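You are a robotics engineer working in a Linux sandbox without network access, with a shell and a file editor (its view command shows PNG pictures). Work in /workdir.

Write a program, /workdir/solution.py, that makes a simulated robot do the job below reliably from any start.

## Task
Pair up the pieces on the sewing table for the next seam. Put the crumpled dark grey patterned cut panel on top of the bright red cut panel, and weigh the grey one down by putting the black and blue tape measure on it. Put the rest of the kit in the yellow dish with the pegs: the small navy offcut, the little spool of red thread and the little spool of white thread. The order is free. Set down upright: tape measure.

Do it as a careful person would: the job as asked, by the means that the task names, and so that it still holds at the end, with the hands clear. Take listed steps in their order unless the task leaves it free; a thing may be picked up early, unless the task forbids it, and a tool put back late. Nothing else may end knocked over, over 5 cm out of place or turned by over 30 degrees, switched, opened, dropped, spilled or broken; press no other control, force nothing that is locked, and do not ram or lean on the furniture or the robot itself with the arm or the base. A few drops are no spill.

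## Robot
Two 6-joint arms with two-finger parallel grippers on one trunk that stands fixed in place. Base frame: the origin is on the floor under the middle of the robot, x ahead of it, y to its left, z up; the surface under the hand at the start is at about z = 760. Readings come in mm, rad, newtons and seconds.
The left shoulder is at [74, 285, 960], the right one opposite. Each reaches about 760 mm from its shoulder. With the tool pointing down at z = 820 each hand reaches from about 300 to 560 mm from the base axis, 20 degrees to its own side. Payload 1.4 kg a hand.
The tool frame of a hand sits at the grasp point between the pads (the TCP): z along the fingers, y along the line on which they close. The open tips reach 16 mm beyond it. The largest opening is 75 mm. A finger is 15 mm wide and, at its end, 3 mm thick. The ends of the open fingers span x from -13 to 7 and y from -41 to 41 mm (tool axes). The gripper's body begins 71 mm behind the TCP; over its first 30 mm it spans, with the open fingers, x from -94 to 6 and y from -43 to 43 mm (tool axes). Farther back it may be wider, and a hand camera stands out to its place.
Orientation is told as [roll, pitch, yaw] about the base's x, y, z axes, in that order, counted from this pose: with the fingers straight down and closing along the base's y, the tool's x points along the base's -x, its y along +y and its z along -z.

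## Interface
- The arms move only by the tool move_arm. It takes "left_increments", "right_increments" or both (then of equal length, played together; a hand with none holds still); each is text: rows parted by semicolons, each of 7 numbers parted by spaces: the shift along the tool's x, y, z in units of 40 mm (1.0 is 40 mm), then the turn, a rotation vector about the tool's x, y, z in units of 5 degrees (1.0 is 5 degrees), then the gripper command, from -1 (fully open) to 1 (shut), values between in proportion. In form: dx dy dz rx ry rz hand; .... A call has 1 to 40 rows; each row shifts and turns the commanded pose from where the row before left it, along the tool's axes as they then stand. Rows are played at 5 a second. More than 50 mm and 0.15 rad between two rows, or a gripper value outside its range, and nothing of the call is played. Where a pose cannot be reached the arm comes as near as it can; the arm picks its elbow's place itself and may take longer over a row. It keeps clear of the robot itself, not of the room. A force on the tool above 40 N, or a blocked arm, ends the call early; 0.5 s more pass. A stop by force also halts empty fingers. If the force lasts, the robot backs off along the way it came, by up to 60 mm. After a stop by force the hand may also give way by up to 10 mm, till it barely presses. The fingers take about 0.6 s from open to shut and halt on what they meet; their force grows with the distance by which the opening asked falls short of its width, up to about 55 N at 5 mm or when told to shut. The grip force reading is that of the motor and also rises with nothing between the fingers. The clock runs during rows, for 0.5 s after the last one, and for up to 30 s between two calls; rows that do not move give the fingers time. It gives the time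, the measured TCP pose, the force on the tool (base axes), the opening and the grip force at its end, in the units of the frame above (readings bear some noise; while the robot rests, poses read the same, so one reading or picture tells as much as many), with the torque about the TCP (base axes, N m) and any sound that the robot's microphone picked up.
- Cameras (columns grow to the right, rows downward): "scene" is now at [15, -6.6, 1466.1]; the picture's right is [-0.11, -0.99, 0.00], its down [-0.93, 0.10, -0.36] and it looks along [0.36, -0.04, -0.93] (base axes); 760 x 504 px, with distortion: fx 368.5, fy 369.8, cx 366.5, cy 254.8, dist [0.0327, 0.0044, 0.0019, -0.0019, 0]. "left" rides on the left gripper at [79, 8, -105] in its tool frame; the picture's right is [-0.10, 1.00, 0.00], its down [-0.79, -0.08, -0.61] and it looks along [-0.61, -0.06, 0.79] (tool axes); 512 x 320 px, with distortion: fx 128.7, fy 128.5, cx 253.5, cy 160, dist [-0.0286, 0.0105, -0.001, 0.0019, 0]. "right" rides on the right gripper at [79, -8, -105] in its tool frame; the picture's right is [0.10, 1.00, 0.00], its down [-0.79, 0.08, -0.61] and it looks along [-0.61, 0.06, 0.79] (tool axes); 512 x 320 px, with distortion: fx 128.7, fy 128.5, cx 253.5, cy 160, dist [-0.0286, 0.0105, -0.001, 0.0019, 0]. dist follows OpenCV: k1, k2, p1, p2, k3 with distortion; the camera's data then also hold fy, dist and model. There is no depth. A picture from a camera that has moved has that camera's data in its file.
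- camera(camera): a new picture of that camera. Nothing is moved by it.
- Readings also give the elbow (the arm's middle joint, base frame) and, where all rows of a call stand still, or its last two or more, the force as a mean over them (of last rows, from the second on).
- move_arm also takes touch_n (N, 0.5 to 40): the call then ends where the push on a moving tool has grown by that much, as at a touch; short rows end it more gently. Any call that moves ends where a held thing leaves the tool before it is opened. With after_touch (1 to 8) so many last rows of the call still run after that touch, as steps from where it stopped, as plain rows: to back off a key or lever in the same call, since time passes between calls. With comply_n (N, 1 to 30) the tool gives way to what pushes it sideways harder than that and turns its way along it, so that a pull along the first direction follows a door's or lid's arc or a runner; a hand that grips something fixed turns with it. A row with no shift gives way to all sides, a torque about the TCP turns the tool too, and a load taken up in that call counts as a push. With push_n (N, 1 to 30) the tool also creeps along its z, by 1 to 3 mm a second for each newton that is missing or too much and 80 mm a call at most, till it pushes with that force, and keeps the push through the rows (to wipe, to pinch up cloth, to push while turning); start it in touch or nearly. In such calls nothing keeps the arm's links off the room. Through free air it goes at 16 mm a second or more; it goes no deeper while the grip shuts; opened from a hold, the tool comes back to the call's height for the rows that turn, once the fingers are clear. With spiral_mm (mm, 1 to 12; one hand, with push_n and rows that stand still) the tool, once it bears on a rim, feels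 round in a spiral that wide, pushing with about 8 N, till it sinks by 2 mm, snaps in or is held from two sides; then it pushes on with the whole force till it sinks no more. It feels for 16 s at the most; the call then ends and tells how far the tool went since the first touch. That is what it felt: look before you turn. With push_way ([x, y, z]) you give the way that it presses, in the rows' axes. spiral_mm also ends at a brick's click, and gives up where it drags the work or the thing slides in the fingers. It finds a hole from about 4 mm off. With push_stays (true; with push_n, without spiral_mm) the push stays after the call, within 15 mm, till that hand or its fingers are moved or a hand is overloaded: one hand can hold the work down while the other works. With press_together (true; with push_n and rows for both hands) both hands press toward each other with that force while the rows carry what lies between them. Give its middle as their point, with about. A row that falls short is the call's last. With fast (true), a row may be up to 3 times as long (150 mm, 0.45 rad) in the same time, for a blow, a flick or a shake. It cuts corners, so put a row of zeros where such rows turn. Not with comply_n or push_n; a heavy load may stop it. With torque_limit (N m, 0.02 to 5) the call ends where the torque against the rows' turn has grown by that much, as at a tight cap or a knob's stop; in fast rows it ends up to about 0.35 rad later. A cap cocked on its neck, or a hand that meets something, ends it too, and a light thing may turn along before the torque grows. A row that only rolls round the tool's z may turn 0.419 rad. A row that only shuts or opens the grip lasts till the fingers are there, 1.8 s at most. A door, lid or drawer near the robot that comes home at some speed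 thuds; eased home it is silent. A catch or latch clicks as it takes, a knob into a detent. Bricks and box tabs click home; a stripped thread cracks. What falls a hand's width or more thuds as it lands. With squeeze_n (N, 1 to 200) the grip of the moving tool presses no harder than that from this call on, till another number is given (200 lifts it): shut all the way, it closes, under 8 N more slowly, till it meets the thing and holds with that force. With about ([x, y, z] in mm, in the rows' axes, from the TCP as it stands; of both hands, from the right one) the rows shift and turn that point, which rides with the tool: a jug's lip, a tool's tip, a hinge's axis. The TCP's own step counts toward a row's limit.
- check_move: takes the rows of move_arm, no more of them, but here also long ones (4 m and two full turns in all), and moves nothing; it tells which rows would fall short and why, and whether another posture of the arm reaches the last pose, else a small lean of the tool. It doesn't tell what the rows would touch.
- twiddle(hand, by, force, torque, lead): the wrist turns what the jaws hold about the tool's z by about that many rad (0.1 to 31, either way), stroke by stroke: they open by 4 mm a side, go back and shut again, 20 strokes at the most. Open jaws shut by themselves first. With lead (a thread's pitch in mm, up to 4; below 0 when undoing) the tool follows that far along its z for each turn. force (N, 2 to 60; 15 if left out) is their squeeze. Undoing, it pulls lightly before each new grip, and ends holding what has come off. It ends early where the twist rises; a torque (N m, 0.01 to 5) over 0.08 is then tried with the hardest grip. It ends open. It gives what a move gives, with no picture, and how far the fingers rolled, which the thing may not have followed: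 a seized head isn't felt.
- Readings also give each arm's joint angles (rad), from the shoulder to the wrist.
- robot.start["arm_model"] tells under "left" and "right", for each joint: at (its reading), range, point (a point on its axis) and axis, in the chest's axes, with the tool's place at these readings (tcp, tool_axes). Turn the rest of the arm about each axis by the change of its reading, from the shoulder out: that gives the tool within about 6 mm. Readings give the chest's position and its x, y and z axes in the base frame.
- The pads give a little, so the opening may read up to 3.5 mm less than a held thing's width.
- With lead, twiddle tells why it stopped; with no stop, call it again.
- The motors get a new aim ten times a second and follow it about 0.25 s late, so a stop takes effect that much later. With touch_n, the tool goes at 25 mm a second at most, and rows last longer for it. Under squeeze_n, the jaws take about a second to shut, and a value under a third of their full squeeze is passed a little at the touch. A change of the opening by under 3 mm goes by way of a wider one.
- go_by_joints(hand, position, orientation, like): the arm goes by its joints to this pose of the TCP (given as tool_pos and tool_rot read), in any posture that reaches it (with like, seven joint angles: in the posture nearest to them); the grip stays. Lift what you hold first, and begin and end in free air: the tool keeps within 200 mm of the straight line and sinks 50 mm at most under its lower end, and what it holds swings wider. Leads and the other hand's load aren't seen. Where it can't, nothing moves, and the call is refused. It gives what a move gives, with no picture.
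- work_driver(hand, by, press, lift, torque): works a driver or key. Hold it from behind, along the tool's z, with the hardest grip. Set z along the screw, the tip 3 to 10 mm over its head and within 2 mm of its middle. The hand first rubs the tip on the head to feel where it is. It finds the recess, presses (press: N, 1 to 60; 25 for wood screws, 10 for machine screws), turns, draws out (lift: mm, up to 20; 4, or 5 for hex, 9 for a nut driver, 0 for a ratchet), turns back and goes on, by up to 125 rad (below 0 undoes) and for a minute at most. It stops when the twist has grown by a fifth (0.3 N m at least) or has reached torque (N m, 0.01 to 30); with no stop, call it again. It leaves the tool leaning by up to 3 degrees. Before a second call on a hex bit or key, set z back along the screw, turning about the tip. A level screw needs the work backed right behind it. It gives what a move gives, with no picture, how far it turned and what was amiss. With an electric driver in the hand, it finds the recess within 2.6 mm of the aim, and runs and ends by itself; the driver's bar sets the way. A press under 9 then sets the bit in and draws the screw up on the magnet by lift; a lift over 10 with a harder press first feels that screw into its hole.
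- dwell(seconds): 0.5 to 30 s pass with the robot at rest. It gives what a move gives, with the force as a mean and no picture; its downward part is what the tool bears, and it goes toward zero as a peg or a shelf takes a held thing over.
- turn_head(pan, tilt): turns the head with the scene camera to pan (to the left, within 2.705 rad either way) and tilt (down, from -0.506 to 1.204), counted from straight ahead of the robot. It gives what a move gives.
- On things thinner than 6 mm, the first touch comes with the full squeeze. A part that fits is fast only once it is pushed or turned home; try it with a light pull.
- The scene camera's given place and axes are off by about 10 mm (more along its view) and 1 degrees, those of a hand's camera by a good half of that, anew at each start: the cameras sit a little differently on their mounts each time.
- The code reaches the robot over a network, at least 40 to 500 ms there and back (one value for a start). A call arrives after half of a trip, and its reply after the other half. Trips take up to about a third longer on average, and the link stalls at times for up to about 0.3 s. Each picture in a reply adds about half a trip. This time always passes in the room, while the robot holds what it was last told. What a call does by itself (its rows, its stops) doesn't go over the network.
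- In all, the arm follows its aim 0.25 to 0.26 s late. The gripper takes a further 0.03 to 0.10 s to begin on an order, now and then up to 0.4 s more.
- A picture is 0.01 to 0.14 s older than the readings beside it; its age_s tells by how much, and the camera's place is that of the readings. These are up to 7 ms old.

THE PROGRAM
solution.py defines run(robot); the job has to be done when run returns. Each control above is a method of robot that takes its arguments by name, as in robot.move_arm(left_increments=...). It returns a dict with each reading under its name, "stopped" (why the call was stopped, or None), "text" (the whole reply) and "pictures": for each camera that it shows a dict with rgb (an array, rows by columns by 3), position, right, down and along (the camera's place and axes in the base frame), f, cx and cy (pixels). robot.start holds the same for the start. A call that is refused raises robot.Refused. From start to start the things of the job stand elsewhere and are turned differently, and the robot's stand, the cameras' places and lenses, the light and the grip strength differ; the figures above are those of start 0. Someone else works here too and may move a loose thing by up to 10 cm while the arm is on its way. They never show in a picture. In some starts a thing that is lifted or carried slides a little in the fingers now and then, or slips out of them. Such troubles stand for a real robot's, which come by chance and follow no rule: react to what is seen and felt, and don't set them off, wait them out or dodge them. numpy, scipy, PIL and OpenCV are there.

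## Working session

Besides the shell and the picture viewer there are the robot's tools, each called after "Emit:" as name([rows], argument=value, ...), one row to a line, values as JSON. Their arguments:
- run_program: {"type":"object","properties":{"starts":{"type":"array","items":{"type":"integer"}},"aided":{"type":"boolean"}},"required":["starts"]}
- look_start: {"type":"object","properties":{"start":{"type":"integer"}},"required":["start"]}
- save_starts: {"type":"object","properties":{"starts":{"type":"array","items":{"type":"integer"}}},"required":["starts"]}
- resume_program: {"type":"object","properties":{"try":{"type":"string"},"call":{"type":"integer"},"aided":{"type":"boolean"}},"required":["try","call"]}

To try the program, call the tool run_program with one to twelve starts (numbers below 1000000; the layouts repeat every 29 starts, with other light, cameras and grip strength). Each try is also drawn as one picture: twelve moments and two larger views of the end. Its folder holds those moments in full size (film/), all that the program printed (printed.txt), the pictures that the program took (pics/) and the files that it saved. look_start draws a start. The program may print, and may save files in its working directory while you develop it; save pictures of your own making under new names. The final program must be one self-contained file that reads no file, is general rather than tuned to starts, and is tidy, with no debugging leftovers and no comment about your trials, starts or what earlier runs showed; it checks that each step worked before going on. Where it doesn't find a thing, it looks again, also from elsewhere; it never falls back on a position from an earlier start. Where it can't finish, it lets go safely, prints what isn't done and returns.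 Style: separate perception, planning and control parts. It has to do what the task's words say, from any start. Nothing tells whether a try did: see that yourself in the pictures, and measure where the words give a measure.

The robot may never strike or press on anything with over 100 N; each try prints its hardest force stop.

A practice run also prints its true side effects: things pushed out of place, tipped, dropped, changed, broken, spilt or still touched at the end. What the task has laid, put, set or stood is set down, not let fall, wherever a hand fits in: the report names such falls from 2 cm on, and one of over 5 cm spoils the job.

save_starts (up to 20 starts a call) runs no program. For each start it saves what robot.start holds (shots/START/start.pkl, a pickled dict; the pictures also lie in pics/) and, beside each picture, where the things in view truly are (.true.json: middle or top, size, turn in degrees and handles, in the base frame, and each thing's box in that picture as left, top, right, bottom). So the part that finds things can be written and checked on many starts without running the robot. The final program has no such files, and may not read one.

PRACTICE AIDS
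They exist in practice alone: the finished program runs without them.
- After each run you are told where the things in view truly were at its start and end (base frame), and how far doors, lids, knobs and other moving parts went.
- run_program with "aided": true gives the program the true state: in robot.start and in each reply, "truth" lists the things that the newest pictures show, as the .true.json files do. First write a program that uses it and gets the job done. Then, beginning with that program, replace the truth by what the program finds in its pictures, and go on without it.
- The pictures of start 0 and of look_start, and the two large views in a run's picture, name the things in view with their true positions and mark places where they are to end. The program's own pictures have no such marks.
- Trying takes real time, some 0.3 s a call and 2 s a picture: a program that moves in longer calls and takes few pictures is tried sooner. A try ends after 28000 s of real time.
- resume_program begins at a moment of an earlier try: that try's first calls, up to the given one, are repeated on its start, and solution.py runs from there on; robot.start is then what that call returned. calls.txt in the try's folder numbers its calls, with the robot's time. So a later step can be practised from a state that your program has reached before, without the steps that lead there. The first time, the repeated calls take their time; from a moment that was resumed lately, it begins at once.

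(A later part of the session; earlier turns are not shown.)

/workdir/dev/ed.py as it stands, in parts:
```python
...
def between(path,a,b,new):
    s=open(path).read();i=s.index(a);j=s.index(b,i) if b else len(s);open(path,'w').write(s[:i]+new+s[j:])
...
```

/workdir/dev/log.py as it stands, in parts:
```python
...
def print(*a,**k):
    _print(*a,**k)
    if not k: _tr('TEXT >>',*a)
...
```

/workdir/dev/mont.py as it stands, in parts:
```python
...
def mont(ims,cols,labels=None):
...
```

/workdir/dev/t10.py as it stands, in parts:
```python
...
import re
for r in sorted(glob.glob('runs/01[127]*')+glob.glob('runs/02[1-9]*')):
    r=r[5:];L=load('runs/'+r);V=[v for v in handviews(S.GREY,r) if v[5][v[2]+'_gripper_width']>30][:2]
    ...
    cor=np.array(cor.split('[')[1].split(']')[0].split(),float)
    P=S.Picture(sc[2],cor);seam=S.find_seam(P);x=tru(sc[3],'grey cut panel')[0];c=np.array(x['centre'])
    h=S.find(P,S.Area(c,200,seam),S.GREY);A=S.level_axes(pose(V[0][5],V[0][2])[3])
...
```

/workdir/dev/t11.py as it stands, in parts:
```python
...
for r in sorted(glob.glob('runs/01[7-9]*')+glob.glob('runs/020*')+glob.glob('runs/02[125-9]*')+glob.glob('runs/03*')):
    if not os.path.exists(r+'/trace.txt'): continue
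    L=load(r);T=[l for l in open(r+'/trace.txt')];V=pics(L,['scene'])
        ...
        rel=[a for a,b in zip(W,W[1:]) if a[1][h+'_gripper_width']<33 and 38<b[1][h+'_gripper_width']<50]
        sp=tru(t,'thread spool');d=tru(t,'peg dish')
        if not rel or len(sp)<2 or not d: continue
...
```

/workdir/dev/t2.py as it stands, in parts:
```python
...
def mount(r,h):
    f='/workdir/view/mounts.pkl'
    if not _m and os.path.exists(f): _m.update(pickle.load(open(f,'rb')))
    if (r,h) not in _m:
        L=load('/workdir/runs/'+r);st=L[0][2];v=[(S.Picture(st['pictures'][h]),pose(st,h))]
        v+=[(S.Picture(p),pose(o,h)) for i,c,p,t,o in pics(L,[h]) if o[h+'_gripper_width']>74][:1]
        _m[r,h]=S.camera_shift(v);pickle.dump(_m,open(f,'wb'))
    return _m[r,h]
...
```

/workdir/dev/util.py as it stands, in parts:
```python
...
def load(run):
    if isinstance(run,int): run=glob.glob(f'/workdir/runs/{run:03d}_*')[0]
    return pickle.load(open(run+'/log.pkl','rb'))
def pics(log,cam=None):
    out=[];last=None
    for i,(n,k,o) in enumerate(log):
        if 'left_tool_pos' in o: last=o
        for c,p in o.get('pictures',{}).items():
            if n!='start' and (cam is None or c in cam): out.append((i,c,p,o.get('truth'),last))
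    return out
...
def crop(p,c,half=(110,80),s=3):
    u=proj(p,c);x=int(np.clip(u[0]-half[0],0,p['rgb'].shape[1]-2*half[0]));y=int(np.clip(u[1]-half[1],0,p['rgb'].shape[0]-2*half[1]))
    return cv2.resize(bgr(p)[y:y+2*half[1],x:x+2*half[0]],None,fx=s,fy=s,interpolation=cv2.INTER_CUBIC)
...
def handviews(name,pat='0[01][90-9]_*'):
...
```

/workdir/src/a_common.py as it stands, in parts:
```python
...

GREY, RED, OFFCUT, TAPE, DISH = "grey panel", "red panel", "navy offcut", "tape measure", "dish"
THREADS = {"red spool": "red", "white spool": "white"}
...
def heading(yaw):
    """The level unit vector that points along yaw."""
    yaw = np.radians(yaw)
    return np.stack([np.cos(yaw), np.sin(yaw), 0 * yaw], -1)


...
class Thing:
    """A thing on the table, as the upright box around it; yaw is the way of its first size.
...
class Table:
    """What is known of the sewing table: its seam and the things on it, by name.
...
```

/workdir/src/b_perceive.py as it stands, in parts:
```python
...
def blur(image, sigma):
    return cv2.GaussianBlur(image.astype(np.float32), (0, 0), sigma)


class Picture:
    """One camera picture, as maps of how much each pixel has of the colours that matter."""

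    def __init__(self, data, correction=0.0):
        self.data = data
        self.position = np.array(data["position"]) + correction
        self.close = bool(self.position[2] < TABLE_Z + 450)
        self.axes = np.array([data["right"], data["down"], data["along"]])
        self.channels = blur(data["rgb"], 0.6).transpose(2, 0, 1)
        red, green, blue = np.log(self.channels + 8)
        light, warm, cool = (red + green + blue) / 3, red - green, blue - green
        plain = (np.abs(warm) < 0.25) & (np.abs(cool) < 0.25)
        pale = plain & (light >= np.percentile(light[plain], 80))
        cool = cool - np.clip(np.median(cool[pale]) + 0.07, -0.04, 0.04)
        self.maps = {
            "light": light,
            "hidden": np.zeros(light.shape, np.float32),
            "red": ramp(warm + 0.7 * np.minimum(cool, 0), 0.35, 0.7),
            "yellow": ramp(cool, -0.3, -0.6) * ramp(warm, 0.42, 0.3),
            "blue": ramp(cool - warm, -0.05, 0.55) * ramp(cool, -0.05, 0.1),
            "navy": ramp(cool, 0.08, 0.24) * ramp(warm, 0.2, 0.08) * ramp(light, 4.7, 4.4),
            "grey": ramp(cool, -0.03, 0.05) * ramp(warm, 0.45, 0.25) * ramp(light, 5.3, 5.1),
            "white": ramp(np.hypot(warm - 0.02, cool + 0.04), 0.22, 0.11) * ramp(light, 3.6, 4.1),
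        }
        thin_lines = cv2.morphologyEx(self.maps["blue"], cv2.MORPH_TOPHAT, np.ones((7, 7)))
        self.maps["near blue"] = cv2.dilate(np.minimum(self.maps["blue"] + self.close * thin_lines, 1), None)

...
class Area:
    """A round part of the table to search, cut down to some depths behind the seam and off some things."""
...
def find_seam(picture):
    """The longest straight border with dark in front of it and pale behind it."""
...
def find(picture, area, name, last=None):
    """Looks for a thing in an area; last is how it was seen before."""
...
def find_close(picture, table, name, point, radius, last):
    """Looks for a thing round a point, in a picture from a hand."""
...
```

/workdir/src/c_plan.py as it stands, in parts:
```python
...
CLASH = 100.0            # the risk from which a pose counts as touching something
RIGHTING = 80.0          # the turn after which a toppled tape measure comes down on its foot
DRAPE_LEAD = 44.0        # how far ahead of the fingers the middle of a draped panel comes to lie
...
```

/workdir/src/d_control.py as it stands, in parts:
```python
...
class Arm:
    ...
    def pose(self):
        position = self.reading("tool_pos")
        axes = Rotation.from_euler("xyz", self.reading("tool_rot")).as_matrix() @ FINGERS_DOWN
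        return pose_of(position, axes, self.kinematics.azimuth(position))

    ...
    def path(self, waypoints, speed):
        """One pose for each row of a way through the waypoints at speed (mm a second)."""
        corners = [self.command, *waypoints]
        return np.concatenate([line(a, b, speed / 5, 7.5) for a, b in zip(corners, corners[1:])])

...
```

```bash
cd /workdir; cat > dev/t12.py <<'E'
# exposure, cast and grain of all start pictures
from dev.t2 import *
def starts():
    D={}
    for f in glob.glob('shots/*/start.pkl'): D[int(f.split('/')[1])]=f
    for f in glob.glob('runs/*/log.pkl'): D.setdefault(int(f.split('start')[1].split('/')[0]),f)
    for k in sorted(D):
        s=pickle.load(open(D[k],'rb'));yield k,(s if isinstance(s,dict) else s[0][2])
def stat(p):
    red,green,blue=np.log(S.blur(p['rgb'],.6).transpose(2,0,1)+8);light,warm,cool=(red+green+blue)/3,red-green,blue-green
    plain=(abs(warm)<.25)&(abs(cool)<.25);pale=plain&(light>=np.percentile(light[plain],80));g=p['rgb'][...,1].astype(float)
    return np.percentile(light,50),np.percentile(light,90),np.percentile(light,99),np.median(warm[pale]),np.median(cool[pale]),np.median(abs(g-S.blur(g,1.5)))
if __name__=='__main__':
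    R={c:[] for c in('scene','left','right')}
    for k,s in starts():
        for c in R: R[c].append((k,*stat(s['pictures'][c])))
    np.set_printoptions(precision=2)
    for c,v in R.items():
        v=np.array(v);print(c,len(v),'514:',v[v[:,0]==514][0,1:])
        for j,n in enumerate(('p50','p90','p99','warm','cool','grain'),1):
            o=v[v[:,j].argsort()];print('  ',n,np.percentile(v[:,j],(0,5,50,95,100)),o[:4,0].astype(int),o[-4:,0].astype(int))
E
python -m dev.t12
```

```text
scene 139 514: [ 3.96  4.83  5.52 -0.01 -0.01  1.45]
   p50 [3.96 4.19 4.39 4.54 4.7 ] [ 514   46 1034 1037] [ 302  484 1024  245]
   p90 [4.83 5.01 5.22 5.36 5.44] [ 514 1032   46 1037] [1024  245 1010  484]
   p99 [5.35 5.44 5.56 5.57 5.57] [1037  142  254 1019] [1046   27 1006  245]
   warm [-0.1  -0.02  0.01  0.06  0.09] [ 423 1056    3  290] [1000  139 1015  409]
   cool [-0.08 -0.07 -0.03 -0.    0.02] [ 139  409  294 1015] [ 254  127  423 1018]
   grain [0.76 0.83 1.19 1.94 2.09] [1012 1014  254  481] [ 296  409 1043   17]
left 139 514: [ 4.1   4.69  4.98  0.04 -0.09  1.28]
   p50 [4.04 4.3  4.46 4.58 4.72] [  46  514 1050 1009] [ 237 1053   21  481]
   p90 [4.6  4.96 5.11 5.28 5.35] [ 46 514   5 452] [ 413   29 1044  302]
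   p99 [4.9  5.28 5.53 5.57 5.57] [  46  514  452 1032] [ 413   20 1008 1044]
   warm [-0.06 -0.01  0.02  0.05  0.07] [  20   19 1038  315] [1048 1011 1021   58]
   cool [-0.13 -0.1  -0.07 -0.04 -0.01] [1021   46  428   23] [ 315 1022 1038   20]
   grain [0.96 1.11 1.52 2.21 2.43] [ 210  290    1 1025] [   8 1031 1046    3]
right 139 514: [ 3.99  4.5   5.05  0.15 -0.15  2.02]
   p50 [3.99 4.21 4.39 4.55 4.62] [ 514 1001   10 1009] [307  21 482 411]
   p90 [4.5  4.9  5.14 5.27 5.33] [ 514   46  452 1032] [ 475  482 1034  210]
   p99 [5.05 5.37 5.51 5.57 5.57] [ 514   46   10 1001] [ 210  143  482 1008]
   warm [-0.04 -0.01  0.03  0.07  0.15] [1043  427 1058   58] [1045 1005  423  514]
   cool [-0.15 -0.11 -0.07 -0.04 -0.  ] [ 514  452  423 1039] [1043 1058 1042 1053]
   grain [0.93 1.06 1.54 2.2  2.41] [1007 1003  427  456] [ 315  127    8 1045]
```

```bash
cd /workdir; cat > /tmp/v.py <<'E'
import sys;sys.path.insert(0,'/workdir')
from dev.t12 import *
R={}
for pat in('017*','02[1-6]*'):
  for n in (S.OFFCUT,S.GREY,S.TAPE,'red spool','white spool'):
    for r,i,c,p,t,o in handviews(n,pat): R.setdefault(n[-5:]+('' if o[c+'_gripper_force']<5 else ' held'),[]).append((int(r[9:]),*stat(p)))
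  for r in glob.glob('runs/'+pat):
    for v in pics(load(r),['scene'])[::3]: R.setdefault('scene',[]).append((int(r[14:]),*stat(v[2])))
np.set_printoptions(precision=2)
for c,v in R.items():
    v=np.array(v);d=v[v[:,0]==514];v=v[v[:,0]!=514];print(c,len(v),'514:',d[:1,1:6])
    print('   ',*['%s %s'%(n,np.percentile(v[:,j],(0,50,100))) for j,n in enumerate(('p50','p90','p99','warm','cool'),1)])
E
python /tmp/v.py
```

```text
ffcut 91 514: [[ 3.9   4.73  4.94  0.18 -0.16]]
    p50 [3.9  4.38 4.56] p90 [4.73 5.13 5.44] p99 [5.14 5.43 5.57] warm [-0.04  0.03  0.07] cool [-0.13 -0.07 -0.04]
ffcut held 46 514: []
    p50 [3.97 4.31 4.47] p90 [4.78 5.13 5.34] p99 [5.22 5.44 5.56] warm [-0.04  0.02  0.08] cool [-0.12 -0.07 -0.04]
panel 98 514: [[ 4.2   4.96  5.29  0.04 -0.08]]
    p50 [4.23 4.51 4.73] p90 [5.02 5.34 5.51] p99 [5.18 5.54 5.57] warm [-0.01  0.04  0.1 ] cool [-0.1  -0.07 -0.03]
asure 90 514: [[ 4.26  4.77  5.1   0.04 -0.09]]
    p50 [4.2  4.48 4.73] p90 [4.95 5.26 5.49] p99 [5.14 5.49 5.57] warm [-0.01  0.02  0.08] cool [-0.15 -0.07 -0.03]
asure held 133 514: [[ 4.29  4.84  5.06  0.03 -0.1 ]]
    p50 [4.04 4.46 4.7 ] p90 [4.87 5.27 5.44] p99 [5.1  5.5  5.57] warm [-0.01  0.03  0.11] cool [-0.15 -0.07 -0.03]
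spool 202 514: [[ 4.19  4.73  4.99  0.04 -0.09]]
    p50 [3.9  4.4  4.72] p90 [4.82 5.27 5.51] p99 [5.1  5.51 5.57] warm [-0.06  0.02  0.08] cool [-0.12 -0.07 -0.03]
spool held 89 514: [[ 4.07  4.57  4.98  0.05 -0.1 ]]
    p50 [3.88 4.41 4.8 ] p90 [4.7  5.19 5.4 ] p99 [5.13 5.5  5.57] warm [-0.03  0.03  0.08] cool [-0.14 -0.09 -0.03]
scene 103 514: [[ 4.2   4.77  5.1   0.   -0.06]]
    p50 [4.18 4.43 4.65] p90 [4.9  5.12 5.39] p99 [5.25 5.43 5.57] warm [-0.09  0.03  0.1 ] cool [-0.12 -0.07  0.01]
```

```bash
cd /workdir; nproc; cat > dev/t13.py <<'E'
# replay hand sights against truth; 'dim' degrades the pictures. args: kinds [dim] [pattern]
from dev.t2 import *
from multiprocessing import Pool
N={'o':S.OFFCUT,'g':S.GREY,'t':S.TAPE,'r':'red spool','w':'white spool','d':S.DISH}
TN={'o':'navy offcut','g':'grey cut panel','t':'tape measure','r':'thread spool','w':'thread spool','d':'peg dish'}
def dim(p,i):
    if 'dim' not in sys.argv: return p
    g=np.random.default_rng(i);s=g.choice([-1,1]);k=g.uniform(.5,.7)*np.exp([.11*s,g.uniform(-.03,.03),-.08*s])
    return dict(p,rgb=np.clip(p['rgb']*k+g.normal(0,2.5,p['rgb'].shape[:2]+(1,))+S.blur(g.normal(0,3,p['rgb'].shape),.8),0,255).round().astype(np.uint8))
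def one(r):
    L=load('runs/'+r);V=pics(L,['scene']);P=S.Picture(V[0][2]);T=S.Table(S.find_seam(P),{});out=[]
    if not V[0][3]: return []
    T.things[S.RED]=S.find(P,S.Area(T.seam.normal*T.seam.offset,750,T.seam),S.RED)
    for k in sys.argv[1]:
        vs=[v for v in handviews('red spool' if k=='d' else N[k],r) if (v[5][v[2]+'_gripper_force']>5)==(k=='d')][:2 if r[-3:]!='479' else 5]
        for _,i,c,p,t,o in vs:
            x=tru(t,TN[k])
            if k in'rw':
                sp=[tru(v[3],TN[k]) for v in V if len(tru(v[3],TN[k]))==2 and v[0]<i][-1]
                other=sp[k=='r'];x=[y for y in x if np.linalg.norm(np.subtract(y['centre'],other['centre']))>15]
                T.things={S.RED:T.things[S.RED]};n='red spool' if k=='w' else 'white spool';T.things[n]=S.Thing(n,np.array(other['centre']),S.SPOOL_SIZE)
            if not x or x[0].get('tilt',0)>30: continue
            x=x[0];f=S.find_close(pic(r,c,dim(p,i),o),T,N[k],pose(o,c)[:3]+(30+50*(k=='g'))*S.heading(pose(o,c)[3]),135+{'g':80,'o':35}.get(k,0),None)
            out.append((k,r[:3]+':'+r[9:]+':%d'%i,f and np.linalg.norm((f.centre-x['centre'])[:2]),f and f.quality,f and f.upright))
    return out
if __name__=='__main__':
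    cv2.setNumThreads(1);pat=[a for a in sys.argv if '*' in a] or ['017*','02[1-9]*','03*']
    R=[r[5:] for q in pat for r in sorted(glob.glob('runs/'+q)) if os.path.exists(r+'/trace.txt')]
    for r in R: mount(r,'right');mount(r,'left')
    A=sum(Pool(2).map(one,R,1),[])
    for k in sys.argv[1]:
        B=[a for a in A if a[0]==k];G=[a for a in B if a[2]];lim=50 if k=='g' else 20
        print(k,len(B),'miss',[a[1] for a in B if not a[2]],'bad',['%s %.0f q%.2f%s'%(a[1],a[2],a[3],'' if a[4] else 'L') for a in G if a[2]>lim or not a[4]],'err %.1f'%np.median([a[2] for a in G]),'q',sorted(int(100*a[3]) for a in G)[:6])
E
export OMP_NUM_THREADS=1; time python -m dev.t13 ogtrwd; cat > /tmp/e.py <<'E'
import sys;sys.path.insert(0,'/workdir')
from dev.ed import *
sub(B,'''class Picture:''','''def tones(channels):
    """How light each pixel is, and how much red and blue it has over green; on a log scale."""
    red, green, blue = np.log(channels + 8)
    return (red + green + blue) / 3, red - green, blue - green


def balanced(rgb):
    """A picture's channels, brightened if it is dim and rid of most of its colour cast."""
    gain = np.clip(185 / (np.percentile(rgb[..., 1], 96) + 1), 1, 3)
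    channels = gain * blur(rgb, 0.6 * np.sqrt(gain)).transpose(2, 0, 1)
    light, warm, cool = tones(channels)
    plain = np.hypot(warm, cool) <= max(0.35, np.percentile(np.hypot(warm, cool), 20))
    pale = plain & (light >= np.percentile(light[plain], 80))
    cast = np.array([np.median(warm[pale]) - 0.03, 0, np.median(cool[pale]) + 0.07], np.float32)
    return (channels * np.exp(-0.85 * cast)[:, None, None]).astype(np.float32)


class Picture:''')
between(B,'''        self.channels = blur(data["rgb"]''','''        self.maps = {''','''        self.channels = balanced(data["rgb"])
        light, warm, cool = tones(self.channels)
''')
E
python /tmp/e.py;  python -m dev.t13 ogtrwd
```

```text
2
o 92 miss ['026:514:8', '026:514:14'] bad ['021:300:8 22 q1.00', '021:300:10 21 q1.00'] err 9.4 q [100, 100, 100, 100, 100, 100]
g 92 miss [] bad ['017:140:32 54 q1.00'] err 14.9 q [100, 100, 100, 100, 100, 100]
t 90 miss [] bad ['022:428:50 28 q0.46'] err 4.8 q [46, 50, 52, 53, 53, 54]
r 92 miss [] bad [] err 5.8 q [73, 79, 85, 86, 86, 86]
w 95 miss ['021:291:97', '021:291:103', '026:479:108', '026:514:145', '026:514:151'] bad ['021:311:102 38 q0.57L', '026:479:100 35 q0.44', '026:479:102 58 q0.51L', '026:479:104 38 q0.53L', '026:479:106 51 q0.47L'] err 4.9 q [44, 47, 51, 52, 57, 64]
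d 46 miss [] bad [] err 5.8 q [59, 61, 61, 62, 64, 65]
o 92 miss [] bad ['021:300:8 22 q1.00', '021:300:10 21 q1.00'] err 9.4 q [100, 100, 100, 100, 100, 100]
g 92 miss [] bad ['017:140:32 53 q1.00'] err 15.0 q [100, 100, 100, 100, 100, 100]
t 90 miss [] bad ['022:428:50 27 q0.47'] err 4.8 q [47, 49, 52, 53, 53, 53]
r 92 miss [] bad [] err 6.0 q [75, 81, 85, 86, 87, 88]
w 95 miss ['021:291:97', '021:291:103', '026:479:108'] bad ['021:311:102 38 q0.57L', '026:479:100 35 q0.44', '026:479:102 58 q0.51L', '026:479:104 38 q0.53L', '026:479:106 51 q0.47L'] err 5.0 q [44, 47, 51, 52, 57, 63]
d 46 miss [] bad [] err 5.6 q [59, 60, 61, 62, 64, 65]
real	4m14.607s
user	7m26.234s
sys	0m23.030s
```

```bash
cd /workdir; cat > /tmp/v.py <<'E'
import sys;sys.path.insert(0,'/workdir')
from dev.t2 import *
ims=[]
for r,ii in(('021_start311',(102,106)),('026_start479',(100,102,104,108,119)),('026_start514',(145,))):
    for i,c,p,t,o in pics(load('runs/'+r)):
        if i in ii:
            x=tru(t,'thread spool')[-1];ims.append(crop(p,x['centre'],(50,50),3) if c!='scene' else crop(p,x['centre'],(25,25),6))
cv2.imwrite('view/a.png',mont(ims,4,list(range(8))))
E
rm -f view/a.png; python /tmp/v.py; (OMP_NUM_THREADS=1 python -m dev.t13 ogtrd dim '021*' '022*' > /tmp/dim.txt 2>&1 &)
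```

```text
(no output)
```

View /workdir/view/a.png

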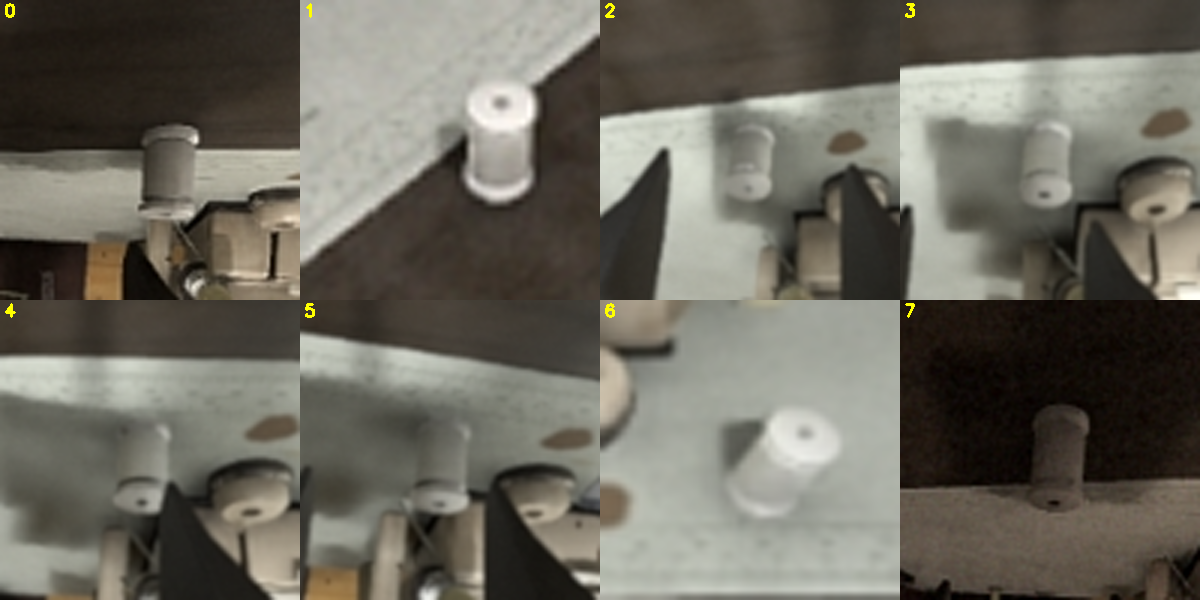

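```bash
cd /workdir && cat /tmp/dim.txt | tail -40; ls; wc -l src/*
```

```text
build.sh
dev
old
pics
runs
shots
solution.py
src
start0
view
  175 src/a_common.py
  555 src/b_perceive.py
  510 src/c_plan.py
  151 src/d_control.py
  368 src/e_job.py
 1759 total
```

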